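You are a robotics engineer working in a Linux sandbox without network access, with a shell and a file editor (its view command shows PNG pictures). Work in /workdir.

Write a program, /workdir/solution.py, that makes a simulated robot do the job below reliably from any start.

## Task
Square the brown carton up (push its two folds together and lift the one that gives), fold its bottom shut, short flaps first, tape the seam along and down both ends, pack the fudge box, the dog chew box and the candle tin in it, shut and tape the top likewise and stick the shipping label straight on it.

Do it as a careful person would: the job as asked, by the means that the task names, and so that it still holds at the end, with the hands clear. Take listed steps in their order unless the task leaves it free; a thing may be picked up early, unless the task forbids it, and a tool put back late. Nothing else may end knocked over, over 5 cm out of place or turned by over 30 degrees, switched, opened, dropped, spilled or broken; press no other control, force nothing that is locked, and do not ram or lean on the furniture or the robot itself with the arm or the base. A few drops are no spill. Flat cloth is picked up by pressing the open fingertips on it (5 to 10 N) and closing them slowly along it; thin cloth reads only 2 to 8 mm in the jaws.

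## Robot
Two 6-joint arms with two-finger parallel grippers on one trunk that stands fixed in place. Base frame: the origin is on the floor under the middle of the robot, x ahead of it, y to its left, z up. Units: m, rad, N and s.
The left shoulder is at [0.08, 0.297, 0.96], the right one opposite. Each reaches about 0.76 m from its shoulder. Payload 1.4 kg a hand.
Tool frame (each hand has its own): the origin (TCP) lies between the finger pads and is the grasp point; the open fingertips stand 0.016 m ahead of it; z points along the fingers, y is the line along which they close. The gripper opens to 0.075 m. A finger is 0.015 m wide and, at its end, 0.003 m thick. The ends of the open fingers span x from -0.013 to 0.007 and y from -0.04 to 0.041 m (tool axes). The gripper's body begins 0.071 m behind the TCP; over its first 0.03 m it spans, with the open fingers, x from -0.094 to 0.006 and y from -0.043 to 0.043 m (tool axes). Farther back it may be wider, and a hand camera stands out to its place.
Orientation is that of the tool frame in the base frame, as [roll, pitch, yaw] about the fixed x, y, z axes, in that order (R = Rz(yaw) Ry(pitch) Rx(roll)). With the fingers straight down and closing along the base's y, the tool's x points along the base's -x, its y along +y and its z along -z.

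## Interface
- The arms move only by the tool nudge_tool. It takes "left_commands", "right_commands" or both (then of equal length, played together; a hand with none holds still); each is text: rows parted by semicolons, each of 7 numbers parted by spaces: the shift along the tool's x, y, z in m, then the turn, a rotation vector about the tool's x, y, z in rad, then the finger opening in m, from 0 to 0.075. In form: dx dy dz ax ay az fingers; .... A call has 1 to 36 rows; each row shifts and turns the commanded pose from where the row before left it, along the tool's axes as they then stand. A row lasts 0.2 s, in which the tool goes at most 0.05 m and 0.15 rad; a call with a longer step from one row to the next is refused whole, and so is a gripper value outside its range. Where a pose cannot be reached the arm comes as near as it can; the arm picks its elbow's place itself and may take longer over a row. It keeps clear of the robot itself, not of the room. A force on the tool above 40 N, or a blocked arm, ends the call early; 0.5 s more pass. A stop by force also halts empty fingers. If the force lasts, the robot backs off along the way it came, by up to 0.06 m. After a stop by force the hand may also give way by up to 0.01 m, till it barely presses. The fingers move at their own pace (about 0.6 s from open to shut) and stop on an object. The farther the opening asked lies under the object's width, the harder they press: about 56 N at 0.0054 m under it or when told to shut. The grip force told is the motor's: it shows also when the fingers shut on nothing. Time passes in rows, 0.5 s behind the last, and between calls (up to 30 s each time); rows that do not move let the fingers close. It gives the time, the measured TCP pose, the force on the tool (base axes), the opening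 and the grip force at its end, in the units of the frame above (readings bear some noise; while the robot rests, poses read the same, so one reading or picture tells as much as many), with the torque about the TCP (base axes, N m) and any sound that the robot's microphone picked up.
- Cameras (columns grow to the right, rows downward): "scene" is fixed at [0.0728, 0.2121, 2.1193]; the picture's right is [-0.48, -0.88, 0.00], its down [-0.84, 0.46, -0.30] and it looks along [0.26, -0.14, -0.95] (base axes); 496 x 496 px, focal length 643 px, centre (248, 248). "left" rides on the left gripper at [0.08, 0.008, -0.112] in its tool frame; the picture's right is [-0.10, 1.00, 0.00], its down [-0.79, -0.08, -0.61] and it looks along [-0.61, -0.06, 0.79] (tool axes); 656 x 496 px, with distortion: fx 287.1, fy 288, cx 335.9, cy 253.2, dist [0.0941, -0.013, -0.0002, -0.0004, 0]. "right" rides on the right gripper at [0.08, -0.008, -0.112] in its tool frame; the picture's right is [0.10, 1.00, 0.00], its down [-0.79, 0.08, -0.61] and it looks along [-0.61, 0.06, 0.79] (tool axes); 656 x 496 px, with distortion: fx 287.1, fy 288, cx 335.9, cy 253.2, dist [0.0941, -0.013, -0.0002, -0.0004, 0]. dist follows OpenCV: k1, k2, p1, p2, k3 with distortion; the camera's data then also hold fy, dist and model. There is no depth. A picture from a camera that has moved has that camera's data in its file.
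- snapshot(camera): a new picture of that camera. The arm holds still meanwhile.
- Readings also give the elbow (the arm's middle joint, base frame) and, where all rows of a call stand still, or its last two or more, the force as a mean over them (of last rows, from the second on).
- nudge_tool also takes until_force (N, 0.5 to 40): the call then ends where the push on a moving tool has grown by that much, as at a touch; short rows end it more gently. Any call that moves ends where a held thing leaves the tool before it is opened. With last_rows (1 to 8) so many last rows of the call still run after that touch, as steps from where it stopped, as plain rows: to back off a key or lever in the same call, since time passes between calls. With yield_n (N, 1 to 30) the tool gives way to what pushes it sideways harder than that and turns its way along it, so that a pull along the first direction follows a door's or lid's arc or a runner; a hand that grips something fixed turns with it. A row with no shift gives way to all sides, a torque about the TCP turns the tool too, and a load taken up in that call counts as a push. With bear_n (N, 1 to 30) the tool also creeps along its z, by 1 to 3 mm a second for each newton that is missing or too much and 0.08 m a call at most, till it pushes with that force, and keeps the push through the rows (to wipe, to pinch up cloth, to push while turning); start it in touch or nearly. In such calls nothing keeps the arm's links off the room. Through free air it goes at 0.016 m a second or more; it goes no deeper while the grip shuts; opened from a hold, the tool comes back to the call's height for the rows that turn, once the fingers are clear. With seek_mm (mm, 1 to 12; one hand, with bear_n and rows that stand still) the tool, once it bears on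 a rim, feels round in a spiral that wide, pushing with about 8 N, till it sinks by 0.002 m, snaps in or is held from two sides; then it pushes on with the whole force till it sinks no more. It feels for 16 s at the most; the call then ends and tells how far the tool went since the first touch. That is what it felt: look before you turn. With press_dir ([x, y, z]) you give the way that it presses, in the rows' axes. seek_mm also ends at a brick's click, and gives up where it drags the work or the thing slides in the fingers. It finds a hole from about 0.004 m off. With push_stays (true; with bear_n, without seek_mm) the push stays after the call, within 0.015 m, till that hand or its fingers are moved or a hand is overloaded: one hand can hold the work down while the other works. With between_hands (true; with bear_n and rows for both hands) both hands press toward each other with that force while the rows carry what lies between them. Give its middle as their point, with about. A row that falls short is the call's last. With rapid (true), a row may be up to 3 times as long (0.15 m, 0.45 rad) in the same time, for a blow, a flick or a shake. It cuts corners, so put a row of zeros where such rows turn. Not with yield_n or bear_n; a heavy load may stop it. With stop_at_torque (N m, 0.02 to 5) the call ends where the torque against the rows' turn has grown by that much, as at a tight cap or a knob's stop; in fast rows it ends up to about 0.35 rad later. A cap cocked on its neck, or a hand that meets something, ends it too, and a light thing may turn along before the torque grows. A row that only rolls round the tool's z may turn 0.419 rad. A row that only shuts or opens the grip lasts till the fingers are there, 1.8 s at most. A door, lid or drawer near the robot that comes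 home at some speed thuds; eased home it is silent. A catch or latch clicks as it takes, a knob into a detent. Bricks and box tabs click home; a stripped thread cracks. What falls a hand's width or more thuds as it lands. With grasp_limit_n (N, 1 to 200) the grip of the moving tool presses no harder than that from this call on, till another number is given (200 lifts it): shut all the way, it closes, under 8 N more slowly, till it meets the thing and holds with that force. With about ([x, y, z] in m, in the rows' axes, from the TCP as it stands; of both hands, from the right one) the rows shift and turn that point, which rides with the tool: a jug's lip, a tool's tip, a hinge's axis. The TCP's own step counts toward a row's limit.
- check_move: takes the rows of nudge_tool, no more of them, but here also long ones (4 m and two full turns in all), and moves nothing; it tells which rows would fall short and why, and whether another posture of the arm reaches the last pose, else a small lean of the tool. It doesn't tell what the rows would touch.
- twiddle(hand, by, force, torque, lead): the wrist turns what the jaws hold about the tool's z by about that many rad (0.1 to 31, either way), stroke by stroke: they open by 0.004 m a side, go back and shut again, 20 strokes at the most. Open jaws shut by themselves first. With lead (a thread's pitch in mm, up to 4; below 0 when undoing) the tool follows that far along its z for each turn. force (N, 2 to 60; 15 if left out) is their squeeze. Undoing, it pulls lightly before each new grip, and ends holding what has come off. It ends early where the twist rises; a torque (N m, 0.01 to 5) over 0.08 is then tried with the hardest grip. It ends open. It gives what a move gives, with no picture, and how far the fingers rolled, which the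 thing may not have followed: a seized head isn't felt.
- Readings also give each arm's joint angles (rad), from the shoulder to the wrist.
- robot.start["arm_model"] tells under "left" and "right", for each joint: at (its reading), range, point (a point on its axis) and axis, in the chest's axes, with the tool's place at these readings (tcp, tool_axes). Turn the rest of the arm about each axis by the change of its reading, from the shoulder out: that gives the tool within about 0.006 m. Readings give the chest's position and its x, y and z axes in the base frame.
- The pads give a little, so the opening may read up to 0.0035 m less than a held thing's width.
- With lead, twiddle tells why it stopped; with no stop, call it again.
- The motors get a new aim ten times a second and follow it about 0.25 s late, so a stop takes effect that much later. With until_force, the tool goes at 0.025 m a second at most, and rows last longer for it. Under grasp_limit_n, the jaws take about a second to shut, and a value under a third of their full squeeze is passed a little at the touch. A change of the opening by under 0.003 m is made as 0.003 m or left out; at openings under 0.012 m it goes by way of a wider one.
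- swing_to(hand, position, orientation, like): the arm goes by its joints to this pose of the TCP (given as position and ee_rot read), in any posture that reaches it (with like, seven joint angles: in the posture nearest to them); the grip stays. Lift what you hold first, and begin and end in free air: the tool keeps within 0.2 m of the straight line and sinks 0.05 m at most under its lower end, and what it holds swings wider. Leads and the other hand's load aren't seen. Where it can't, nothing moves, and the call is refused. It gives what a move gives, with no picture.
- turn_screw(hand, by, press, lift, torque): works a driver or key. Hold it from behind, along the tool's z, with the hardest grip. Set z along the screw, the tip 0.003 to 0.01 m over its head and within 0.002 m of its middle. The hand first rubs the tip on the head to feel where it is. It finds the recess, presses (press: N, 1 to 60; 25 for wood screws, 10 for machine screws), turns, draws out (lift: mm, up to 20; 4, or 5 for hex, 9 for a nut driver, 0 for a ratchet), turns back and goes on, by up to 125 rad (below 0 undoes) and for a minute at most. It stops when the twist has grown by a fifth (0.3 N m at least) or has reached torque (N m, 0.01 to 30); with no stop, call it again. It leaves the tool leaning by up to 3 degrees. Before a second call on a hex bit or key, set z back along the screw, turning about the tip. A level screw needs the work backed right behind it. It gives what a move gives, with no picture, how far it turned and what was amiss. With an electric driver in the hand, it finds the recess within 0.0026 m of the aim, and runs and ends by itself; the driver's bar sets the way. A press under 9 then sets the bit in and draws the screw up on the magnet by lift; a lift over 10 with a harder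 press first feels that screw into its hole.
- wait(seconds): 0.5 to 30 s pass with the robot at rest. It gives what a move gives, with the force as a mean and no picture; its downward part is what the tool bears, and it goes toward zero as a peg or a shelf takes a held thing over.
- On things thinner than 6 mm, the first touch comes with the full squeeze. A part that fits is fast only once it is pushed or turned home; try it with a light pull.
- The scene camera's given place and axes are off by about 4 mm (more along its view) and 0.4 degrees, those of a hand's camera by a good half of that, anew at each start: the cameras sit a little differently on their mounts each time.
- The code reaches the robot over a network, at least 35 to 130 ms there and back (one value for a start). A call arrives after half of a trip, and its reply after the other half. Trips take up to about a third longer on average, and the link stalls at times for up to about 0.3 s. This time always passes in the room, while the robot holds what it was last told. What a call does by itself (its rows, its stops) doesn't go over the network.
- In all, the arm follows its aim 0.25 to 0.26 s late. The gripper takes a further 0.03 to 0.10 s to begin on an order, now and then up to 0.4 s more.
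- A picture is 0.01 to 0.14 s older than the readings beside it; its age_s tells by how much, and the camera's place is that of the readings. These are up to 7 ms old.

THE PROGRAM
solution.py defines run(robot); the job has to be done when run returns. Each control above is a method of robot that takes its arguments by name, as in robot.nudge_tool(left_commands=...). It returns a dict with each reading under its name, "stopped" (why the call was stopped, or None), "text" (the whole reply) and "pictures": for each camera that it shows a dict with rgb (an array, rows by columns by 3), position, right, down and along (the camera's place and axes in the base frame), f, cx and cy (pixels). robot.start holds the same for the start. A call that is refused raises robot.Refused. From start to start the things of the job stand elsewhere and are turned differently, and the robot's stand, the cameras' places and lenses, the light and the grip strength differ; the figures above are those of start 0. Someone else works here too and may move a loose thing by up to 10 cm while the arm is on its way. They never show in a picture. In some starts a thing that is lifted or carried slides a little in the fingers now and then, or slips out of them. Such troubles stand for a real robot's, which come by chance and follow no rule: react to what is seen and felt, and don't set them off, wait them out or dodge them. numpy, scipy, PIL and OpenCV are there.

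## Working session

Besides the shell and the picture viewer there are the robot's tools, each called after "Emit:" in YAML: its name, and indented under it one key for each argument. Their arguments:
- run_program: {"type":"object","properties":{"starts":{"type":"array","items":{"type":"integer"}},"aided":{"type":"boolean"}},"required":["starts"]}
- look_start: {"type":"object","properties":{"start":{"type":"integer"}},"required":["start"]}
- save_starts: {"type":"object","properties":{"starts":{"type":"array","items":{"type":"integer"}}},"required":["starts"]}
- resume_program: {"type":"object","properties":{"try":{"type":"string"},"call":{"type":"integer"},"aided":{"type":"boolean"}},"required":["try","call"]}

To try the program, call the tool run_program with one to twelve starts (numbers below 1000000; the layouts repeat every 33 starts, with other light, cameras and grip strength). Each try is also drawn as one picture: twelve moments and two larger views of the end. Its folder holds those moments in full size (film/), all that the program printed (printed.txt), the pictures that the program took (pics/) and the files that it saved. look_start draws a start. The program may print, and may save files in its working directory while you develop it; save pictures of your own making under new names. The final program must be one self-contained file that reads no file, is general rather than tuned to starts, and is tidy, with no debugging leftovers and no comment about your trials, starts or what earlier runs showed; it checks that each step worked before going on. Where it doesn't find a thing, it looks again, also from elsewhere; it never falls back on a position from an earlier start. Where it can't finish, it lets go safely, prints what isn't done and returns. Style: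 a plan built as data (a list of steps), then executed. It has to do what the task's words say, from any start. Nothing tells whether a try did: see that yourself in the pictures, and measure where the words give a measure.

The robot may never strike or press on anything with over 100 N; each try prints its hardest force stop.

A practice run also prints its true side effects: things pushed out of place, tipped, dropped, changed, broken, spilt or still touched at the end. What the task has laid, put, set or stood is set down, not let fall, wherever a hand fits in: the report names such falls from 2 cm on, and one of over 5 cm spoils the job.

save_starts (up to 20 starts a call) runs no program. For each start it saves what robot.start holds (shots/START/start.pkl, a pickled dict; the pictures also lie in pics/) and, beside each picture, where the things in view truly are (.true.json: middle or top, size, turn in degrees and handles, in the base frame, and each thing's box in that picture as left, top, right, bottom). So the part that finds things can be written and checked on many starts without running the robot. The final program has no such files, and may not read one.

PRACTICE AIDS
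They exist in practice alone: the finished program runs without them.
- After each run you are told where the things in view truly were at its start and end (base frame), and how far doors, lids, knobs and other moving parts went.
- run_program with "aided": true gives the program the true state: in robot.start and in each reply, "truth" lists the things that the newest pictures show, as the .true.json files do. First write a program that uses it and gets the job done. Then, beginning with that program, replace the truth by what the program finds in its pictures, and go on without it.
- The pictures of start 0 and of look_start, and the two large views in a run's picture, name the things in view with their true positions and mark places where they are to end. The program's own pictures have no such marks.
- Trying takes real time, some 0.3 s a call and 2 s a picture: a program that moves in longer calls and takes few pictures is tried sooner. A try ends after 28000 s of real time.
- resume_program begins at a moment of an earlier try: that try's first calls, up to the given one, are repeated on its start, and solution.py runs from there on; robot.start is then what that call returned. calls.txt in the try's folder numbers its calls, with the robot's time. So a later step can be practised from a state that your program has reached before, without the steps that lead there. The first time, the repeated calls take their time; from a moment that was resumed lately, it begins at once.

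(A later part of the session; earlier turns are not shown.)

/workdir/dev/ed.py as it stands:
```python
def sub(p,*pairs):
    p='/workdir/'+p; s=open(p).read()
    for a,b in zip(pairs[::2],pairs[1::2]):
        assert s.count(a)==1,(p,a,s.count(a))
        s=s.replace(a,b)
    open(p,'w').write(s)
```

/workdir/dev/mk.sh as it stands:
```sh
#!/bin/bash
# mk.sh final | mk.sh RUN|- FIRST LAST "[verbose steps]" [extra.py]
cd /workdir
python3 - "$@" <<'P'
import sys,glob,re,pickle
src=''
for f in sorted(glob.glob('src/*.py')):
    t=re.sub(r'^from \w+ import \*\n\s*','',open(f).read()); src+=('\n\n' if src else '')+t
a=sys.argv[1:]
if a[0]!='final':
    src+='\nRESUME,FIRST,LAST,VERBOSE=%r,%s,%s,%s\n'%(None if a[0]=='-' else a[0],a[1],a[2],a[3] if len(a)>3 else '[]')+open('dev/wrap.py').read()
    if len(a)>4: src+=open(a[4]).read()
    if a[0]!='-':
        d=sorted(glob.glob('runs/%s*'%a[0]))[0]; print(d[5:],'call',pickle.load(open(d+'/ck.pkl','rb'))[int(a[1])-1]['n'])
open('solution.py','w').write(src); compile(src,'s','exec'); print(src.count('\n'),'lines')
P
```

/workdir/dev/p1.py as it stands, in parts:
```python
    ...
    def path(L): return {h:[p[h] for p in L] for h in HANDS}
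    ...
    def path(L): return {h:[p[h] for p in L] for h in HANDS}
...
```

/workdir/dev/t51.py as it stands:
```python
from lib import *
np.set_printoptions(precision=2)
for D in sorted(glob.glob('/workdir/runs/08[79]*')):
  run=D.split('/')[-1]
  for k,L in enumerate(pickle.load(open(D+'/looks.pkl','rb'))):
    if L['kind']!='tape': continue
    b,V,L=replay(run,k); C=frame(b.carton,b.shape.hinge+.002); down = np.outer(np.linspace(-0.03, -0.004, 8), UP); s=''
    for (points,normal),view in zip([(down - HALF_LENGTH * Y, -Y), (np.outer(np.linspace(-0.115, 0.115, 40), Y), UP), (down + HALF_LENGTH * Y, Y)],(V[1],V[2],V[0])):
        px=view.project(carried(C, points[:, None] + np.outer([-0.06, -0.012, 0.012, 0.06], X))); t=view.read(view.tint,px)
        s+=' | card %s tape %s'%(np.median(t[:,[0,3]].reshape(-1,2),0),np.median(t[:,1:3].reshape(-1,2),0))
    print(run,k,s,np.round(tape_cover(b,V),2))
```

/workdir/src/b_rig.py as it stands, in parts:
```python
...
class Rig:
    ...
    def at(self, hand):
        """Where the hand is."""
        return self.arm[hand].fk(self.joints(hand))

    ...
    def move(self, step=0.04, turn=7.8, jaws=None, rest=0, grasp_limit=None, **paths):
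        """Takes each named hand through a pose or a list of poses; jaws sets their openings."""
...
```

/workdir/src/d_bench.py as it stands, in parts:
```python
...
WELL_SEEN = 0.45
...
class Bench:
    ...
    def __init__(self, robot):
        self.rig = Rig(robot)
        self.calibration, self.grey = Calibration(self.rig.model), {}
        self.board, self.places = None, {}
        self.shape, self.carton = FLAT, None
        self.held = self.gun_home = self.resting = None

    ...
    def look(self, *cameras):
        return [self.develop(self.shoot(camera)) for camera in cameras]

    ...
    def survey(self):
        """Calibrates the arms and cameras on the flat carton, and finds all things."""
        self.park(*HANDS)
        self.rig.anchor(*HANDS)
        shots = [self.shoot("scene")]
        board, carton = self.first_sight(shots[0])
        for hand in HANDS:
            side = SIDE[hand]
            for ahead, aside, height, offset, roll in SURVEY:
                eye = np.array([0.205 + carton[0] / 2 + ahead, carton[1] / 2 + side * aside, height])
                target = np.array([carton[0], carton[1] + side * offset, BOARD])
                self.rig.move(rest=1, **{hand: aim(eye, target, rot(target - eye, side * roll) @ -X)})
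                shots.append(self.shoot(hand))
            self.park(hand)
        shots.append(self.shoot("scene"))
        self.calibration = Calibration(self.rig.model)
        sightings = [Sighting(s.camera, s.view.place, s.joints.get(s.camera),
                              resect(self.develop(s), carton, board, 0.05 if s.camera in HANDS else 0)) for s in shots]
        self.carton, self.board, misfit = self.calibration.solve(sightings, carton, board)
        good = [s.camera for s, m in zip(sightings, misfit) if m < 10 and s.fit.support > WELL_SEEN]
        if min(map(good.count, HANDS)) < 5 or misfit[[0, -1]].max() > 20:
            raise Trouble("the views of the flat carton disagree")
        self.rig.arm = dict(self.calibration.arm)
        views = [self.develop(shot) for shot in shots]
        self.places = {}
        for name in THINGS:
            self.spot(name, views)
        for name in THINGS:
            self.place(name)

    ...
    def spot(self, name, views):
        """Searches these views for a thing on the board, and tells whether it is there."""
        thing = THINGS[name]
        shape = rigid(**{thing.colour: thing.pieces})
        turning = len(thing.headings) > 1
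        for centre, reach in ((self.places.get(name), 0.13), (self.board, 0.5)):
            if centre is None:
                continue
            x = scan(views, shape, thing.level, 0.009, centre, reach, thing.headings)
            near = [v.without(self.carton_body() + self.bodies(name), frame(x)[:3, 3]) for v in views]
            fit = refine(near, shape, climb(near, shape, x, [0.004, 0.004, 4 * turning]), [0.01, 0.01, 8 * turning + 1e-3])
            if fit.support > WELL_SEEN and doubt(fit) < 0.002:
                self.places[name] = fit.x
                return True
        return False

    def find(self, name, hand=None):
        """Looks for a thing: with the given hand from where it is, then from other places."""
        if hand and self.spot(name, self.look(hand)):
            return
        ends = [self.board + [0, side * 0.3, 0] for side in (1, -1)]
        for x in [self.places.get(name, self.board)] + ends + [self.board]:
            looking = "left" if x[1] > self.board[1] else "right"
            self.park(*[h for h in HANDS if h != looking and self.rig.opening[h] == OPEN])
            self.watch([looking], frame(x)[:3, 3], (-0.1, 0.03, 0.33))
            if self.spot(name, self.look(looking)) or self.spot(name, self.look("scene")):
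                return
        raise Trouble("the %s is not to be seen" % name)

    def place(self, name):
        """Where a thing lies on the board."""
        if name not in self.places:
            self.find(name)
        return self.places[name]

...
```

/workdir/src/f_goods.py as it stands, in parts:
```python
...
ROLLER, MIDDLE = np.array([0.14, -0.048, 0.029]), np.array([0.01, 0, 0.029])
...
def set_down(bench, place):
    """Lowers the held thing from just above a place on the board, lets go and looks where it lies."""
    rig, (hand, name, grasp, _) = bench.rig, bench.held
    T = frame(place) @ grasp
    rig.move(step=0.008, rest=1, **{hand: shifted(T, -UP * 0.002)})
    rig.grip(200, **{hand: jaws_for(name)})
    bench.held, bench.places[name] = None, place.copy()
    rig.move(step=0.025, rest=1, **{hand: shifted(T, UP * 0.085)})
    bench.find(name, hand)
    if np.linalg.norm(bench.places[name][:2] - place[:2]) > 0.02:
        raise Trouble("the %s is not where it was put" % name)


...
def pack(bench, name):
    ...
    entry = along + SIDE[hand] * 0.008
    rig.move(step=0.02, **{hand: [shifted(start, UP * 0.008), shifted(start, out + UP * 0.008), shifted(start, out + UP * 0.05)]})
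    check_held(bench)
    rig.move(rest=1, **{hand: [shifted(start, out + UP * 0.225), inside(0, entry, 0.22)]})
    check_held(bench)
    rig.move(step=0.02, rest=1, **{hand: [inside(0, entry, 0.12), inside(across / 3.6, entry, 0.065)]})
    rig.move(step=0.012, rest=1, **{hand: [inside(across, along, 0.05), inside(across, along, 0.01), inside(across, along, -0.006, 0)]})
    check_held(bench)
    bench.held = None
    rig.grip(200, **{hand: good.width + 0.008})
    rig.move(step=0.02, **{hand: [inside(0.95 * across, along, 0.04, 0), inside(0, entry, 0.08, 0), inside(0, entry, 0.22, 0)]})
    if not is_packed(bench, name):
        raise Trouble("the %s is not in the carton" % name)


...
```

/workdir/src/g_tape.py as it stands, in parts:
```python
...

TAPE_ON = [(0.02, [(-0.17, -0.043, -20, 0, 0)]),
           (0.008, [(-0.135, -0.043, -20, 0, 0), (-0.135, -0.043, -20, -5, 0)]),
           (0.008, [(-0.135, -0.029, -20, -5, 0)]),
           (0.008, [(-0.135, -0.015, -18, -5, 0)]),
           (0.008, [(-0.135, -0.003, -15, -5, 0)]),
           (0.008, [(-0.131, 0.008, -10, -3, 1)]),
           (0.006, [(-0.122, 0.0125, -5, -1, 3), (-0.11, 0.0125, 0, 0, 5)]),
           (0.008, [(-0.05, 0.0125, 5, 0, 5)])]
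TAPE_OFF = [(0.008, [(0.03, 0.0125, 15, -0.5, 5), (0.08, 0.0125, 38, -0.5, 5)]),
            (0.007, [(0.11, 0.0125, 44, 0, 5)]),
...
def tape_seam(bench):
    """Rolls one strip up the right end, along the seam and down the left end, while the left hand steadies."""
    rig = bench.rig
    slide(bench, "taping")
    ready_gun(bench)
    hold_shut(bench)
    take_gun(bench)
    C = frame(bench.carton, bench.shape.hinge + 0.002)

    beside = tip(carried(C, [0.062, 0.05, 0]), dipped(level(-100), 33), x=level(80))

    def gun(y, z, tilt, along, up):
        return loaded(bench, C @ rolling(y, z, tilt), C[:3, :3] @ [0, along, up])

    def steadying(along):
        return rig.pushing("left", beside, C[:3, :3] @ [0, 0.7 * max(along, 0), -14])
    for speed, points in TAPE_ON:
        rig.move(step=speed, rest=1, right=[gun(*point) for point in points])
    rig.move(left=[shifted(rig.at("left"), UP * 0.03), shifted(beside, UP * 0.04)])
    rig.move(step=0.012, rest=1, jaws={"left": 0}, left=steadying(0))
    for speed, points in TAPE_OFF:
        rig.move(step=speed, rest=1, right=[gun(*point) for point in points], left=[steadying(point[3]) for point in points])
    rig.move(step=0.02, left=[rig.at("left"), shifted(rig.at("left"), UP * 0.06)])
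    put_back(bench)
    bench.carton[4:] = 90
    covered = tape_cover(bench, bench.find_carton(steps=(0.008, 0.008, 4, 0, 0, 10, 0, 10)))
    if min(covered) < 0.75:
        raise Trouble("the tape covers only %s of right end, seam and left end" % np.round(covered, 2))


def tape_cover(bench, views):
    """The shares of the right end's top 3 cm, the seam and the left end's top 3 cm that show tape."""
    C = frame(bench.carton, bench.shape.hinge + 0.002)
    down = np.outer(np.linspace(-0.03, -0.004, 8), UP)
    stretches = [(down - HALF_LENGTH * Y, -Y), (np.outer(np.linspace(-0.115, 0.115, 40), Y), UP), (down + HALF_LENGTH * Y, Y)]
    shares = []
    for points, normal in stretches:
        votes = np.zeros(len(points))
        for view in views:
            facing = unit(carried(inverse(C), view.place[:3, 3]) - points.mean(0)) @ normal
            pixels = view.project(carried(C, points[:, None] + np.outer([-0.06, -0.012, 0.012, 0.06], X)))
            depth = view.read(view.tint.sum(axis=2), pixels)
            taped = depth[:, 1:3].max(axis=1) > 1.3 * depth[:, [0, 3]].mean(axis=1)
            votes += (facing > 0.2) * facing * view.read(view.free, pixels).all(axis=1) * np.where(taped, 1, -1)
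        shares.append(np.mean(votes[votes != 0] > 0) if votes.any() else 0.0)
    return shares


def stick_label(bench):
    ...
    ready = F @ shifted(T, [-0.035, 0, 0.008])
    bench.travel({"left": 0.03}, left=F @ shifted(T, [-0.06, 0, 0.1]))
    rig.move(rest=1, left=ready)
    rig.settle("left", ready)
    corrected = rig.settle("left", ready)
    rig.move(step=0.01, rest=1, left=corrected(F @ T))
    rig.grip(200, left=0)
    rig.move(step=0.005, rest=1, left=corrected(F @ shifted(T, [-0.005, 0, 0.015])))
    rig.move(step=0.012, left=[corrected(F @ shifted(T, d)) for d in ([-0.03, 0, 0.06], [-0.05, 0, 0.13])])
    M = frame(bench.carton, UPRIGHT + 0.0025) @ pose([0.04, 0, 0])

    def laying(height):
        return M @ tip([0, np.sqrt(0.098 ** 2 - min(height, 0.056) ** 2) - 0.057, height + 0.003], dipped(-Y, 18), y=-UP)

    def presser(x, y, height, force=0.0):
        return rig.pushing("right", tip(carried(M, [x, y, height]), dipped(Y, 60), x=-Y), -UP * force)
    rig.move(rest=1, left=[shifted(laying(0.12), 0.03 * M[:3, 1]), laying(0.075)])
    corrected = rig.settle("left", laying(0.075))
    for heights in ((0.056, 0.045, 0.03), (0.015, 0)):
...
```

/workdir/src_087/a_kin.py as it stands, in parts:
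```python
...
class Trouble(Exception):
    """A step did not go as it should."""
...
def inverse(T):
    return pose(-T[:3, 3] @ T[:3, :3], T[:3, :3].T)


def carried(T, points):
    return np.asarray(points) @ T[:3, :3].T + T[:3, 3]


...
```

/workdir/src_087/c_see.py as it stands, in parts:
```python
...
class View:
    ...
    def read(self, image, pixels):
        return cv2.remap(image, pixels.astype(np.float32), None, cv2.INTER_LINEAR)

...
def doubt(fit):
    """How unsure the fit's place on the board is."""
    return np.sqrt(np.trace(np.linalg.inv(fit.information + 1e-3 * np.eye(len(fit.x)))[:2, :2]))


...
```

```bash
cd /workdir; python3 - <<'E'
import sys; sys.path.insert(0,'dev')
from ed import sub
sub('src/g_tape.py',
'''TAPE_ON = [(0.02, [(-0.17, -0.043, -20, 0, 0)]),
           (0.008, [(-0.135, -0.043, -20, 0, 0), (-0.135, -0.043, -20, -5, 0)]),
           (0.008, [(-0.135, -0.029, -20, -5, 0)]),
           (0.008, [(-0.135, -0.015, -18, -5, 0)]),
           (0.008, [(-0.135, -0.003, -15, -5, 0)]),
           (0.008, [(-0.131, 0.008, -10, -3, 1)]),
           (0.006, [(-0.122, 0.0125, -5, -1, 3), (-0.11, 0.0125, 0, 0, 5)]),
           (0.008, [(-0.05, 0.0125, 5, 0, 5)])]
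''','''TAPE_ON = [(0.02, [(-0.17, -0.042, -20, 0, 0)]),
           (0.008, [(-0.135, -0.042, -20, 0, 0), (-0.135, -0.042, -20, -5, 0)])]
TAPE_UP = [(-0.135, z, -20 + 120 * (z + 0.03), -5, 0) for z in (-0.028, -0.015, -0.005, 0.003, 0.01, 0.017, 0.024)]
TAPE_OVER = [(0.006, [(-0.113, 0.0125, -7, -1, 3), (-0.104, 0.0125, 0, 0, 5)]),
             (0.008, [(-0.05, 0.0125, 5, 0, 5)])]
''',
'''    for speed, points in TAPE_ON:
        rig.move(step=speed, rest=1, right=[gun(*point) for point in points])
''','''
    def roller():
        return carried(inverse(C) @ rig.at("right") @ inverse(bench.held.grasp), ROLLER)
    for speed, points in TAPE_ON:
        rig.move(step=speed, rest=1, right=[gun(*point) for point in points])
    wall = roller()[1]
    for point in TAPE_UP:
        rig.move(step=0.008, rest=1, right=gun(*point))
        if roller()[1] > wall + 0.012 and roller()[2] > 0:
            break
    for speed, points in TAPE_OVER:
        rig.move(step=speed, rest=1, right=[gun(*point) for point in points])
        if roller()[2] < 0:
            raise Trouble("the roller does not come over the edge")
''',
'''2)

    beside =''','''2)
    beside =''',
'''            depth = view.read(view.tint.sum(axis=2), pixels)
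            taped = depth[:, 1:3].max(axis=1) > 1.3 * depth[:, [0, 3]].mean(axis=1)
''','''            redness = view.read(view.tint, pixels)[..., 0]
            taped = redness[:, 1:3].max(axis=1) > redness[:, [0, 3]].mean(axis=1) + 0.06
''')
sub('src/d_bench.py',
'self.board, self.places = None, {}','self.board, self.places, self.last_seen = None, {}, {}',
'if m < 10 and s.fit.support > WELL_SEEN]','if m < 15 and s.fit.support > 0.35]',
'''((self.places.get(name), 0.13), (self.board, 0.5))''','''((self.last_seen.get(name), 0.13), (self.board, 0.5))''',
'''doubt(fit) < 0.002:
                self.places[name] = fit.x''','''doubt(fit) < 0.0035:
                self.places[name] = self.last_seen[name] = fit.x''',
'''        ends = [self.board + [0, side * 0.3, 0] for side in (1, -1)]
        for x in [self.places.get(name, self.board)] + ends + [self.board]:
''','''        spread = [self.board + [ahead, aside, 0] for ahead in (-0.1, 0.08) for aside in (0.3, 0, -0.3)]
        for x in [self.last_seen.get(name, self.board)] + spread:
''')
sub('src/f_goods.py','bench.held, bench.places[name] = None, place.copy()','''bench.held = None
    bench.places[name] = bench.last_seen[name] = place.copy()''')
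sub('src/g_tape.py','''([-0.03, 0, 0.06], [-0.05, 0, 0.13])])
''','''([-0.03, 0, 0.06], [-0.05, 0, 0.13])])
    bench.look("left")
''')
E
cd dev; python3 t51.py | cut -c1-20,130-; nproc; free -g | head -2; cat mock.py | head -60
```

```text
087_start11 11  | ca. 1.]
089_start1 22  | car 1.]
089_start1 36  | car 1.]
089_start1 42  | car 1.]
089_start3 20  | car 1.]
089_start3 41  | car 1.]
089_start31 23  | ca0.1 0. ]
089_start31 30  | ca. 1.]
2
               total        used        free      shared  buff/cache   available
Mem:               3           0           3           0           0           3
from lib import *
from t27 import ALL
import h_plan, g_tape, f_goods, e_carton, d_bench, collections
NAME={FUDGE:FUDGE,CHEWS:CHEWS,TIN:TIN,GUN:'red tape gun',LABEL:LABEL}
def truth(s):
    T=ALL[s]; L=T[LABEL]; h=L['yaw']+90
    t=T.get('grey packing board'); b=np.r_[t['centre'][:2],t['yaw']+90] if t else np.r_[(np.array(L['centre'])-rot(UP,h)@[.095,.35,0])[:2],h]
    t=T['brown carton']; c=np.r_[(np.array(t['centre'])+level(t['yaw'])*.085)[:2],t['yaw']+90]
    P={n:np.r_[T[n]['centre'][:2],T[n]['yaw']] for n in (FUDGE,CHEWS,TIN)}; P[TIN][2]=0
    P[GUN]=np.r_[carried(frame(b),[-.011,-.376,0])[:2],b[2]+10]; P[LABEL]=np.r_[L['centre'][:2],h]
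    return b,c,P
class Fake:
    Refused=KeyError
    def __init__(s): s.start=dict(S0); s.n=0; s.rows=0
    def nudge_tool(s,**k):
        s.n+=1; r=dict(B.rig.reply); r['stopped']=None; s.rows+=len(next(v for a,v in k.items() if 'comm' in a).split(';'))
        for h in HANDS:
            T=B.rig.sent[h]; q=np.zeros(7); q[JOINTS]=B.rig.goal[h]
            r[h+'_position']=T[:3,3]; r[h+'_ee_rot']=Rotation.from_matrix(T[:3,:3]).as_euler('xyz'); r[h+'_joint angles']=q; r[h+'_width']=B.rig.opening[h]
        return r
    def wait(s,seconds): return B.rig.reply
REP=collections.OrderedDict(); STEP=['']; NP=[0]
def rep(kind,val):
    k=(STEP[0],kind); REP[k]=max(REP.get(k,-9e9),val)
def caller():
    import inspect
    return [f.function for f in inspect.stack(0)[2:8] if f.function not in('move','trace','grip','settle','roll','travel')][0]
_trace=Rig.trace; _j=Rig.joints
def slim(arm,q):
    T,p,_=arm.chain(q); ends=[*p[1:],carried(T,[-.044,0,-.11])]
    ball=np.vstack([.024*box(*[(-1,1)]*3),.04*np.eye(3),-.04*np.eye(3)])
    return [np.vstack([a+ball,b+ball]) for a,b in zip(ends,ends[1:])]
def trace(self,paths,step,turn):
    out=_trace(self,paths,step,turn); who=caller(); STEP[0]=CUR[0]+'.'+who if who!=CUR[0] else who
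    for h in paths:
        d,a=gap(self.arm[h].fk(out[h][-1]),paths[h][-1])
        if who not in('watch','survey','park'):
            if d>.003: rep(h[0]+' short',d*1000)
            if a>4: rep(h[0]+' lean',a)
        elif d>.02 or a>15: rep(h[0]+' lean',a)
        dq=np.abs(np.diff(np.array([self.goal[h]]+out[h]),axis=0)).max()
        if dq>.45: rep(h[0]+' jump',dq*57)
    if not CHECK: return out
    n=len(next(iter(out.values()))); b=B.board if B.board is not None else TR[0]
    leaf=np.array([[b[0]+.225,b[1]+y,.74] for y in(-.35,.35)]+[[b[0]+.35,b[1]+y,1.0] for y in(-.35,.35)])
    stand=box((-.2,.15),(-.5,.5),(.8,.88)); brd=box((.2,.9),(-1,1),(.7,BOARD))
    for k in list(range(1,n-1,2))+[n-1]:
        P={}
        for h in HANDS:
            q=out[h][k] if h in out else self.goal[h]; T=self.arm[h].fk(q)
            P[h]=hand_pieces(T,self.opening[h] or .02*(h=='right' and bool(B.held)))+slim(self.arm[h],q)
            if h=='right' and B.held and B.held.name==GUN and who!='carry' and who!='pick' and who!='set_down': P[h]+=B.load(h,T)
        d=room(P['left'][2:9],P['right'][2:9])
        if d<.03: rep('arms',-d*1000)
        for h in out:
            for nm,O in [('leaf',[leaf]),('stand',[stand])]+[(nm[:3],body(nm,x)) for nm,x in B.places.items() if nm!=HELD[0] and not(nm==GUN and bool(B.held)) and not (nm==LABEL and who=='stick_label')]:
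                d=room(P[h][:4]+P[h][5:],O)
                if d<.004: rep(h[0]+'-'+nm,-d*1000)
            if room(P[h][2:4]+P[h][5:9],[brd])<.004: rep(h[0]+'-board',0)
            if who in('watch','park','survey','pick','carry','pack','take_gun','put_back') or 'travel' in [f.function for f in __import__('inspect').stack(0)[1:4]]:
```

```bash
cd /workdir; (cd dev; python3 t51.py | sed 's/|.*\] \[/ [/' ); dev/mk.sh - 0 99 "['all']"
```

```text
087_start11 11   [1. 1. 1.]
089_start1 22   [1. 1. 1.]
089_start1 36   [1. 1. 1.]
089_start1 42   [1. 1. 1.]
089_start3 20   [1. 1. 1.]
089_start3 41   [1. 1. 1.]
089_start31 23   [0.  0.1 0. ]
089_start31 30   [1. 1. 1.]
1793 lines
```

Emit:
run_program:
  starts: [33,2,4,5,6,40,8,9,10,12,13,14]
  aided: true

```text
start 33: the program ran to its end; ended at 274 s after 141 calls; force stops 0; side effects: none; picture: runs/093_start33/film.png
truly, at the start (base frame, m): brown carton middle [0.474, 0.021, 0.75], turned -89.0 degrees; fudge box middle [0.33, 0.222, 0.766], turned 82.0 degrees; brown carton inside top [0.429, 0.021, 0.836], turned -89.0 degrees; dog chew box middle [0.449, 0.203, 0.768], turned -130.0 degrees; candle tin middle [0.331, -0.306, 0.768], turned 73.0 degrees; shipping label middle [0.591, 0.287, 0.823], turned -89.0 degrees; brown carton back bottom flap middle [0.382, -0.15, 0.76], turned to 0.0 degrees (shut 90.0, open 0.0); brown carton front bottom flap middle [0.38, 0.02, 0.75], turned to 0.0 degrees (shut 90.0, open 0.0); brown carton left bottom flap middle [0.384, 0.055, 0.757], turned to 0.0 degrees (shut 90.0, open 0.0); brown carton back wall middle [0.476, -0.149, 0.76], turned to 178.0 degrees (shut 90.0, open 0.0); grey packing board middle [0.5, -0.064, 0.744], turned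 -89.0 degrees; brown carton left wall middle [0.474, 0.056, 0.757], turned to 2.0 degrees (shut 90.0, open 0.0); brown carton back top flap middle [0.57, -0.148, 0.76], turned to 0.0 degrees (shut 90.0, open 0.0); brown carton left top flap middle [0.564, 0.057, 0.757], turned to 0.0 degrees (shut 90.0, open 0.0); brown carton front top flap middle [0.568, 0.022, 0.75], turned to 0.0 degrees (shut 90.0, open 0.0); label feeder middle [0.617, 0.287, 0.785], turned -89.0 degrees
truly, at the end (base frame, m): brown carton middle [0.351, -0.082, 0.884], turned -87.0 degrees; fudge box middle [0.33, 0.222, 0.766], turned 82.0 degrees; brown carton inside top [0.437, -0.078, 0.929], turned -87.0 degrees; dog chew box middle [0.437, 0.293, 0.768], turned -160.0 degrees; candle tin middle [0.331, -0.306, 0.768], turned 73.0 degrees; shipping label middle [0.591, 0.287, 0.823], turned -89.0 degrees; brown carton left bottom flap middle [0.434, 0.0, 0.933], turned to 87.4 degrees (shut 90.0, open 0.0); brown carton right bottom flap middle [0.441, -0.157, 0.933], turned to 87.4 degrees (shut 90.0, open 0.0); brown carton left wall middle [0.432, 0.043, 0.884], turned to 89.9 degrees (shut 90.0, open 0.0); brown carton right wall middle [0.444, -0.2, 0.884], turned to 89.9 degrees (shut 90.0, open 0.0); brown carton front bottom flap middle [0.385, -0.081, 0.962], turned to 51.5 degrees (shut 90.0, open 0.0); brown carton back bottom flap middle [0.491, -0.076, 0.962], turned to 51.5 degrees (shut 90.0, open 0.0); brown carton left top flap middle [0.432, 0.043, 0.795], turned to 0.0 degrees (shut 90.0, open 0.0); brown carton right top flap middle [0.443, -0.2, 0.795], turned to -0.0 degrees (shut 90.0, open 0.0); brown carton back wall middle [0.524, -0.074, 0.884], turned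 to 90.1 degrees (shut 90.0, open 0.0); red tape gun middle [0.493, -0.44, 0.777], turned 11.0 degrees
truly, parts that move: brown carton back bottom flap turns from 90 (shut) to 0 (open) degrees: 0 at the start, -7.4 to 90.3 on the way, 51.5 at the end; brown carton front bottom flap turns from 90 (shut) to 0 (open) degrees: 0 at the start, -2.4 to 90.3 on the way, 51.5 at the end; brown carton left bottom flap turns from 90 (shut) to 0 (open) degrees: 0 at the start, 0 to 111.9 on the way, 87.4 at the end; brown carton back wall turns from 90 (shut) to 0 (open) degrees: 178 at the start, 48.8 to 178 on the way, 90.1 at the end; brown carton left wall turns from 90 (shut) to 0 (open) degrees: 2 at the start, 2 to 131.2 on the way, 89.9 at the end; brown carton back top flap turns from 90 (shut) to 0 (open) degrees: 0 at the start, 0 to 5.4 on the way, 1.6 at the end; brown carton left top flap turns from 90 (shut) to 0 (open) degrees: 0 at the start, 0 to 0 on the way, 0 at the end; brown carton front top flap turns from 90 (shut) to 0 (open) degrees: 0 at the start, -2.9 to 1.5 on the way, -0.1 at the end
Stopped, since a move was cut short: row 1 (row 1: the arm can't take that pose from this posture; short by 0.0 m and 0.105 rad). Not done: press them flat; turn the carton for taping; tape the bottom; turn the carton back; turn the carton over; pack the fudge box; pack the dog chew box; pack the candle tin; fold the short top flaps; fold the long top flaps; press them flat; turn the carton for taping; tape the top; put the tape gun back; stick the label on; clear the hands.

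start 2: the program ran to its end; ended at 213 s after 126 calls; force stops 0; side effects: none; picture: runs/093_start2/film.png
truly, at the start (base frame, m): brown carton middle [0.529, 0.056, 0.75], turned -87.0 degrees; fudge box middle [0.315, 0.282, 0.766], turned 65.0 degrees; brown carton inside top [0.484, 0.054, 0.836], turned -87.0 degrees; dog chew box middle [0.447, 0.334, 0.768], turned -2.0 degrees; candle tin middle [0.39, -0.287, 0.768], turned 3.0 degrees; shipping label middle [0.545, 0.31, 0.823], turned -90.0 degrees; brown carton left bottom flap middle [0.437, 0.087, 0.757], turned to 0.0 degrees (shut 90.0, open 0.0); brown carton back bottom flap middle [0.443, -0.118, 0.76], turned to 0.0 degrees (shut 90.0, open 0.0); brown carton front bottom flap middle [0.435, 0.052, 0.75], turned to -0.0 degrees (shut 90.0, open 0.0); brown carton right bottom flap middle [0.448, -0.153, 0.753], turned to -0.0 degrees (shut 90.0, open 0.0); grey packing board middle [0.45, -0.04, 0.744], turned -90.0 degrees; brown carton left wall middle [0.527, 0.091, 0.757], turned to 2.0 degrees (shut 90.0, open 0.0); label feeder middle [0.571, 0.31, 0.785], turned -90.0 degrees; brown carton back wall middle [0.537, -0.114, 0.76], turned to 178.0 degrees (shut 90.0, open 0.0); brown carton left top flap middle [0.617, 0.095, 0.757], turned to 0.0 degrees (shut 90.0, open 0.0); brown carton front top flap middle [0.622, 0.06, 0.75], turned to 0.0 degrees (shut 90.0, open 0.0)
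truly, at the end (base frame, m): brown carton middle [0.373, -0.142, 0.884], turned -13.0 degrees; fudge box middle [0.315, 0.282, 0.766], turned 65.0 degrees; dog chew box middle [0.447, 0.334, 0.768], turned -2.0 degrees; candle tin middle [0.351, -0.338, 0.768], turned 3.0 degrees; shipping label middle [0.545, 0.31, 0.823], turned -90.0 degrees; brown carton front bottom flap middle [0.373, -0.143, 0.978], turned to -0.4 degrees (shut 90.0, open 0.0); brown carton left bottom flap middle [0.319, -0.057, 0.974], turned to 1.6 degrees (shut 90.0, open 0.0); brown carton back bottom flap middle [0.5, -0.024, 0.978], turned to -1.2 degrees (shut 90.0, open 0.0); brown carton left wall middle [0.318, -0.056, 0.884], turned to 54.6 degrees (shut 90.0, open 0.0); brown carton right bottom flap middle [0.554, -0.111, 0.974], turned to 1.4 degrees (shut 90.0, open 0.0); brown carton back wall middle [0.5, -0.025, 0.884], turned to 125.4 degrees (shut 90.0, open 0.0); brown carton front top flap middle [0.373, -0.143, 0.791], turned to -0.3 degrees (shut 90.0, open 0.0); brown carton right wall middle [0.555, -0.112, 0.884], turned to 54.6 degrees (shut 90.0, open 0.0); brown carton left top flap middle [0.318, -0.056, 0.795], turned to 0.0 degrees (shut 90.0, open 0.0); brown carton back top flap middle [0.5, -0.025, 0.791], turned to 0.2 degrees (shut 90.0, open 0.0); carton leaflet middle [0.802, -0.009, 0.873], turned -76.0 degrees
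truly, parts that move: brown carton left bottom flap turns from 90 (shut) to 0 (open) degrees: 0 at the start, 0 to 2.1 on the way, 1.6 at the end; brown carton back bottom flap turns from 90 (shut) to 0 (open) degrees: 0 at the start, -7.5 to 12.2 on the way, -1.2 at the end; brown carton front bottom flap turns from 90 (shut) to 0 (open) degrees: -0 at the start, -1 to 0.5 on the way, -0.4 at the end; brown carton right bottom flap turns from 90 (shut) to 0 (open) degrees: -0 at the start, -0 to 2.8 on the way, 1.4 at the end; brown carton left wall turns from 90 (shut) to 0 (open) degrees: 2 at the start, 2 to 131.7 on the way, 54.6 at the end; brown carton back wall turns from 90 (shut) to 0 (open) degrees: 178 at the start, 48.3 to 178 on the way, 125.4 at the end; brown carton left top flap turns from 90 (shut) to 0 (open) degrees: 0 at the start, 0 to 0 on the way, 0 at the end; brown carton front top flap turns from 90 (shut) to 0 (open) degrees: 0 at the start, -0.8 to 0.7 on the way, -0.3 at the end
Stopped, since row 15 steps farther than a row can; nothing moved. Not done: fold the short bottom flaps; fold the long bottom flaps; press them flat; turn the carton for taping; tape the bottom; turn the carton back; turn the carton over; pack the fudge box; pack the dog chew box; pack the candle tin; fold the short top flaps; fold the long top flaps; press them flat; turn the carton for taping; tape the top; put the tape gun back; stick the label on; clear the hands.

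start 4: the program ran to its end; ended at 778 s after 377 calls; force stops 0; side effects: none; picture: runs/093_start4/film.png
truly, at the start (base frame, m): brown carton middle [0.426, 0.051, 0.75], turned -89.0 degrees; fudge box middle [0.325, 0.339, 0.766], turned -99.0 degrees; brown carton inside top [0.381, 0.051, 0.836], turned -89.0 degrees; dog chew box middle [0.422, 0.28, 0.768], turned 111.0 degrees; candle tin middle [0.32, -0.3, 0.768], turned -89.0 degrees; shipping label middle [0.542, 0.318, 0.823], turned -89.0 degrees; red tape gun middle [0.445, -0.409, 0.777], turned 11.0 degrees; brown carton left bottom flap middle [0.335, 0.085, 0.757], turned to 0.0 degrees (shut 90.0, open 0.0); brown carton left wall middle [0.425, 0.086, 0.757], turned to 2.0 degrees (shut 90.0, open 0.0); brown carton front bottom flap middle [0.332, 0.05, 0.75], turned to 0.0 degrees (shut 90.0, open 0.0); brown carton right bottom flap middle [0.338, -0.155, 0.753], turned to -0.0 degrees (shut 90.0, open 0.0); label feeder middle [0.568, 0.318, 0.785], turned -89.0 degrees; brown carton back bottom flap middle [0.334, -0.12, 0.76], turned to 0.0 degrees (shut 90.0, open 0.0); brown carton left top flap middle [0.515, 0.088, 0.757], turned to 0.0 degrees (shut 90.0, open 0.0); brown carton right wall middle [0.428, -0.154, 0.753], turned to 2.0 degrees (shut 90.0, open 0.0); brown carton back wall middle [0.428, -0.119, 0.76], turned to 178.0 degrees (shut 90.0, open 0.0)
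truly, at the end (base frame, m): brown carton middle [0.473, -0.034, 0.8], turned -38.0 degrees; shipping label middle [0.449, -0.071, 0.853], turned -128.0 degrees; red tape gun middle [0.447, -0.404, 0.777], turned 11.0 degrees; brown carton back wall middle [0.37, -0.174, 0.8], turned to 91.6 degrees (shut 90.0, open 0.0); brown carton back top flap middle [0.397, -0.14, 0.851], turned to 90.2 degrees (shut 90.0, open 0.0); brown carton right top flap middle [0.483, -0.153, 0.847], turned to 90.0 degrees (shut 90.0, open 0.0); label feeder middle [0.568, 0.318, 0.785], turned -89.0 degrees; brown carton right wall middle [0.518, -0.179, 0.8], turned to 88.4 degrees (shut 90.0, open 0.0)
truly, parts that move: brown carton left bottom flap turns from 90 (shut) to 0 (open) degrees: 0 at the start, 0 to 111.7 on the way, 89.7 at the end; brown carton left wall turns from 90 (shut) to 0 (open) degrees: 2 at the start, 2 to 133.3 on the way, 88.4 at the end; brown carton front bottom flap turns from 90 (shut) to 0 (open) degrees: 0 at the start, -0.9 to 90.3 on the way, 90 at the end; brown carton right bottom flap turns from 90 (shut) to 0 (open) degrees: -0 at the start, -0 to 118.4 on the way, 89.7 at the end; brown carton back bottom flap turns from 90 (shut) to 0 (open) degrees: 0 at the start, -7.8 to 90.3 on the way, 90 at the end; brown carton left top flap turns from 90 (shut) to 0 (open) degrees: 0 at the start, 0 to 112.5 on the way, 90 at the end; brown carton right wall turns from 90 (shut) to 0 (open) degrees: 2 at the start, 2 to 133.3 on the way, 88.4 at the end; brown carton back wall turns from 90 (shut) to 0 (open) degrees: 178 at the start, 46.7 to 178 on the way, 91.6 at the end
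The carton is packed, taped and labelled.

start 5: the program ran to its end; ended at 820 s after 400 calls; force stops 0; side effects: none; picture: runs/093_start5/film.png
truly, at the start (base frame, m): brown carton middle [0.377, 0.056, 0.75], turned -89.0 degrees; fudge box middle [0.257, 0.299, 0.766], turned -85.0 degrees; brown carton inside top [0.333, 0.055, 0.836], turned -89.0 degrees; dog chew box middle [0.371, 0.252, 0.768], turned 134.0 degrees; candle tin middle [0.274, -0.296, 0.768], turned -89.0 degrees; shipping label middle [0.492, 0.323, 0.823], turned -89.0 degrees; brown carton back bottom flap middle [0.286, -0.115, 0.76], turned to 0.0 degrees (shut 90.0, open 0.0); brown carton front bottom flap middle [0.283, 0.054, 0.75], turned to 0.0 degrees (shut 90.0, open 0.0); brown carton left bottom flap middle [0.287, 0.09, 0.757], turned to 0.0 degrees (shut 90.0, open 0.0); brown carton back wall middle [0.38, -0.114, 0.76], turned to 178.0 degrees (shut 90.0, open 0.0); grey packing board middle [0.404, -0.028, 0.744], turned -89.0 degrees; brown carton left wall middle [0.376, 0.091, 0.757], turned to 2.0 degrees (shut 90.0, open 0.0); brown carton back top flap middle [0.474, -0.112, 0.76], turned to 0.0 degrees (shut 90.0, open 0.0); brown carton front top flap middle [0.471, 0.058, 0.75], turned to 0.0 degrees (shut 90.0, open 0.0); brown carton left top flap middle [0.466, 0.093, 0.757], turned to 0.0 degrees (shut 90.0, open 0.0); label feeder middle [0.518, 0.324, 0.785], turned -89.0 degrees
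truly, at the end (base frame, m): brown carton middle [0.469, -0.038, 0.8], turned -38.0 degrees; shipping label middle [0.444, -0.077, 0.853], turned -126.0 degrees; red tape gun middle [0.401, -0.404, 0.777], turned 11.0 degrees; brown carton back top flap middle [0.393, -0.144, 0.851], turned to 90.1 degrees (shut 90.0, open 0.0); brown carton back wall middle [0.366, -0.178, 0.8], turned to 91.3 degrees (shut 90.0, open 0.0); label feeder middle [0.52, 0.324, 0.785], turned -89.0 degrees; brown carton right top flap middle [0.48, -0.156, 0.847], turned to 89.9 degrees (shut 90.0, open 0.0); brown carton right wall middle [0.514, -0.182, 0.8], turned to 88.7 degrees (shut 90.0, open 0.0)
truly, parts that move: brown carton back bottom flap turns from 90 (shut) to 0 (open) degrees: 0 at the start, -7.9 to 90.3 on the way, 90 at the end; brown carton front bottom flap turns from 90 (shut) to 0 (open) degrees: 0 at the start, -0.9 to 90.3 on the way, 90 at the end; brown carton left bottom flap turns from 90 (shut) to 0 (open) degrees: 0 at the start, 0 to 110.4 on the way, 89.7 at the end; brown carton back wall turns from 90 (shut) to 0 (open) degrees: 178 at the start, 47.3 to 178 on the way, 91.3 at the end; brown carton left wall turns from 90 (shut) to 0 (open) degrees: 2 at the start, 2 to 132.7 on the way, 88.7 at the end; brown carton back top flap turns from 90 (shut) to 0 (open) degrees: 0 at the start, -2.2 to 90.3 on the way, 90.1 at the end; brown carton front top flap turns from 90 (shut) to 0 (open) degrees: 0 at the start, -4.6 to 90.3 on the way, 90.2 at the end; brown carton left top flap turns from 90 (shut) to 0 (open) degrees: 0 at the start, 0 to 110.5 on the way, 89.9 at the end
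The carton is packed, taped and labelled.

start 6: the program ran to its end; ended at 238 s after 127 calls; force stops 0; side effects: none; picture: runs/093_start6/film.png
truly, at the start (base frame, m): brown carton middle [0.469, -0.045, 0.75], turned -90.0 degrees; fudge box middle [0.333, 0.142, 0.766], turned 103.0 degrees; brown carton inside top [0.424, -0.045, 0.836], turned -90.0 degrees; dog chew box middle [0.471, 0.183, 0.768], turned -15.0 degrees; candle tin middle [0.356, -0.394, 0.768], turned -90.0 degrees; shipping label middle [0.59, 0.219, 0.823], turned -90.0 degrees; brown carton back bottom flap middle [0.374, -0.214, 0.76], turned to 0.0 degrees (shut 90.0, open 0.0); brown carton front bottom flap middle [0.375, -0.044, 0.75], turned to 0.0 degrees (shut 90.0, open 0.0); brown carton left bottom flap middle [0.379, -0.009, 0.757], turned to 0.0 degrees (shut 90.0, open 0.0); brown carton back wall middle [0.468, -0.215, 0.76], turned to 178.0 degrees (shut 90.0, open 0.0); grey packing board middle [0.493, -0.13, 0.744], turned -90.0 degrees; brown carton left wall middle [0.469, -0.01, 0.757], turned to 2.0 degrees (shut 90.0, open 0.0); brown carton back top flap middle [0.561, -0.215, 0.76], turned to 0.0 degrees (shut 90.0, open 0.0); brown carton front top flap middle [0.562, -0.045, 0.75], turned to 0.0 degrees (shut 90.0, open 0.0); brown carton left top flap middle [0.559, -0.01, 0.757], turned to 0.0 degrees (shut 90.0, open 0.0)
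truly, at the end (base frame, m): brown carton middle [0.41, -0.143, 0.884], turned 32.0 degrees; fudge box middle [0.376, 0.206, 0.766], turned 73.0 degrees; dog chew box middle [0.476, 0.266, 0.768], turned -46.0 degrees; candle tin middle [0.356, -0.394, 0.768], turned -90.0 degrees; shipping label middle [0.59, 0.219, 0.823], turned -90.0 degrees; brown carton back bottom flap middle [0.445, 0.027, 0.978], turned to -1.3 degrees (shut 90.0, open 0.0); brown carton left bottom flap middle [0.325, -0.122, 0.974], turned to 0.6 degrees (shut 90.0, open 0.0); brown carton front bottom flap middle [0.41, -0.142, 0.978], turned to 1.0 degrees (shut 90.0, open 0.0); brown carton left wall middle [0.325, -0.122, 0.884], turned to 44.8 degrees (shut 90.0, open 0.0); brown carton back wall middle [0.445, 0.026, 0.884], turned to 135.2 degrees (shut 90.0, open 0.0); brown carton right bottom flap middle [0.53, 0.006, 0.974], turned to 1.2 degrees (shut 90.0, open 0.0); brown carton right wall middle [0.531, 0.006, 0.884], turned to 44.8 degrees (shut 90.0, open 0.0); brown carton left top flap middle [0.325, -0.122, 0.795], turned to 0.0 degrees (shut 90.0, open 0.0); brown carton back top flap middle [0.445, 0.026, 0.791], turned to -0.1 degrees (shut 90.0, open 0.0); brown carton front top flap middle [0.41, -0.143, 0.791], turned to -0.2 degrees (shut 90.0, open 0.0); brown carton right top flap middle [0.531, 0.006, 0.795], turned to -0.0 degrees (shut 90.0, open 0.0)
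truly, parts that move: brown carton back bottom flap turns from 90 (shut) to 0 (open) degrees: 0 at the start, -7.2 to 11.2 on the way, -1.3 at the end; brown carton front bottom flap turns from 90 (shut) to 0 (open) degrees: 0 at the start, -2.1 to 1 on the way, 1 at the end; brown carton left bottom flap turns from 90 (shut) to 0 (open) degrees: 0 at the start, -0.5 to 3.7 on the way, 0.6 at the end; brown carton back wall turns from 90 (shut) to 0 (open) degrees: 178 at the start, 49.5 to 178 on the way, 135.2 at the end; brown carton left wall turns from 90 (shut) to 0 (open) degrees: 2 at the start, 2 to 130.5 on the way, 44.8 at the end; brown carton back top flap turns from 90 (shut) to 0 (open) degrees: 0 at the start, -8.5 to 1.3 on the way, -0.1 at the end; brown carton front top flap turns from 90 (shut) to 0 (open) degrees: 0 at the start, -4.2 to 1 on the way, -0.2 at the end; brown carton left top flap turns from 90 (shut) to 0 (open) degrees: 0 at the start, 0 to 0 on the way, 0 at the end
Stopped, since a move was cut short: row 10 (row 10: the arm would meet the other arm; short by 0.01 m and 0.07 rad). Not done: fold the short bottom flaps; fold the long bottom flaps; press them flat; turn the carton for taping; tape the bottom; turn the carton back; turn the carton over; pack the fudge box; pack the dog chew box; pack the candle tin; fold the short top flaps; fold the long top flaps; press them flat; turn the carton for taping; tape the top; put the tape gun back; stick the label on; clear the hands.

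start 40: the program ran to its end; ended at 301 s after 160 calls; force stops 0; side effects: parcel left bottom is still touched; parcel front bottom is still touched; picture: runs/093_start40/film.png
truly, at the start (base frame, m): brown carton middle [0.525, 0.045, 0.75], turned -90.0 degrees; fudge box middle [0.41, 0.29, 0.766], turned -86.0 degrees; brown carton inside top [0.48, 0.045, 0.836], turned -90.0 degrees; dog chew box middle [0.496, 0.324, 0.768], turned 79.0 degrees; candle tin middle [0.395, -0.283, 0.768], turned 96.0 degrees; shipping label middle [0.645, 0.31, 0.823], turned -90.0 degrees; brown carton back bottom flap middle [0.431, -0.125, 0.76], turned to 0.0 degrees (shut 90.0, open 0.0); brown carton left bottom flap middle [0.435, 0.08, 0.757], turned to 0.0 degrees (shut 90.0, open 0.0); brown carton front bottom flap middle [0.431, 0.045, 0.75], turned to 0.0 degrees (shut 90.0, open 0.0); brown carton right bottom flap middle [0.435, -0.16, 0.753], turned to -0.0 degrees (shut 90.0, open 0.0); brown carton left wall middle [0.525, 0.08, 0.757], turned to 2.0 degrees (shut 90.0, open 0.0); brown carton back wall middle [0.525, -0.125, 0.76], turned to 178.0 degrees (shut 90.0, open 0.0); grey packing board middle [0.55, -0.04, 0.744], turned -90.0 degrees; brown carton left top flap middle [0.615, 0.08, 0.757], turned to 0.0 degrees (shut 90.0, open 0.0); label feeder middle [0.671, 0.31, 0.785], turned -90.0 degrees; brown carton back top flap middle [0.619, -0.125, 0.76], turned to 0.0 degrees (shut 90.0, open 0.0)
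truly, at the end (base frame, m): brown carton middle [0.553, 0.142, 0.929], turned -74.0 degrees; fudge box middle [0.406, 0.291, 0.766], turned -82.0 degrees; dog chew box middle [0.367, 0.482, 0.76], turned 76.0 degrees; candle tin middle [0.412, -0.32, 0.768], turned 96.0 degrees; shipping label middle [0.645, 0.31, 0.823], turned -90.0 degrees; brown carton front bottom flap middle [0.538, 0.053, 0.953], turned to 2.0 degrees (shut 90.0, open 0.0); brown carton left bottom flap middle [0.622, 0.09, 1.037], turned to 65.1 degrees (shut 90.0, open 0.0); brown carton left wall middle [0.629, 0.163, 1.058], turned to 91.5 degrees (shut 90.0, open 0.0); brown carton front top flap middle [0.569, 0.231, 0.904], turned to -1.1 degrees (shut 90.0, open 0.0); brown carton left top flap middle [0.645, 0.249, 1.036], turned to -1.2 degrees (shut 90.0, open 0.0); brown carton right bottom flap middle [0.632, 0.045, 0.878], turned to 64.8 degrees (shut 90.0, open 0.0); brown carton back bottom flap middle [0.707, 0.028, 0.978], turned to -0.0 degrees (shut 90.0, open 0.0); brown carton back wall middle [0.723, 0.118, 0.954], turned to 88.5 degrees (shut 90.0, open 0.0); brown carton right wall middle [0.648, 0.097, 0.825], turned to 91.5 degrees (shut 90.0, open 0.0); brown carton back top flap middle [0.739, 0.207, 0.93], turned to 1.2 degrees (shut 90.0, open 0.0); grey packing board middle [0.55, -0.04, 0.744], turned -90.0 degrees
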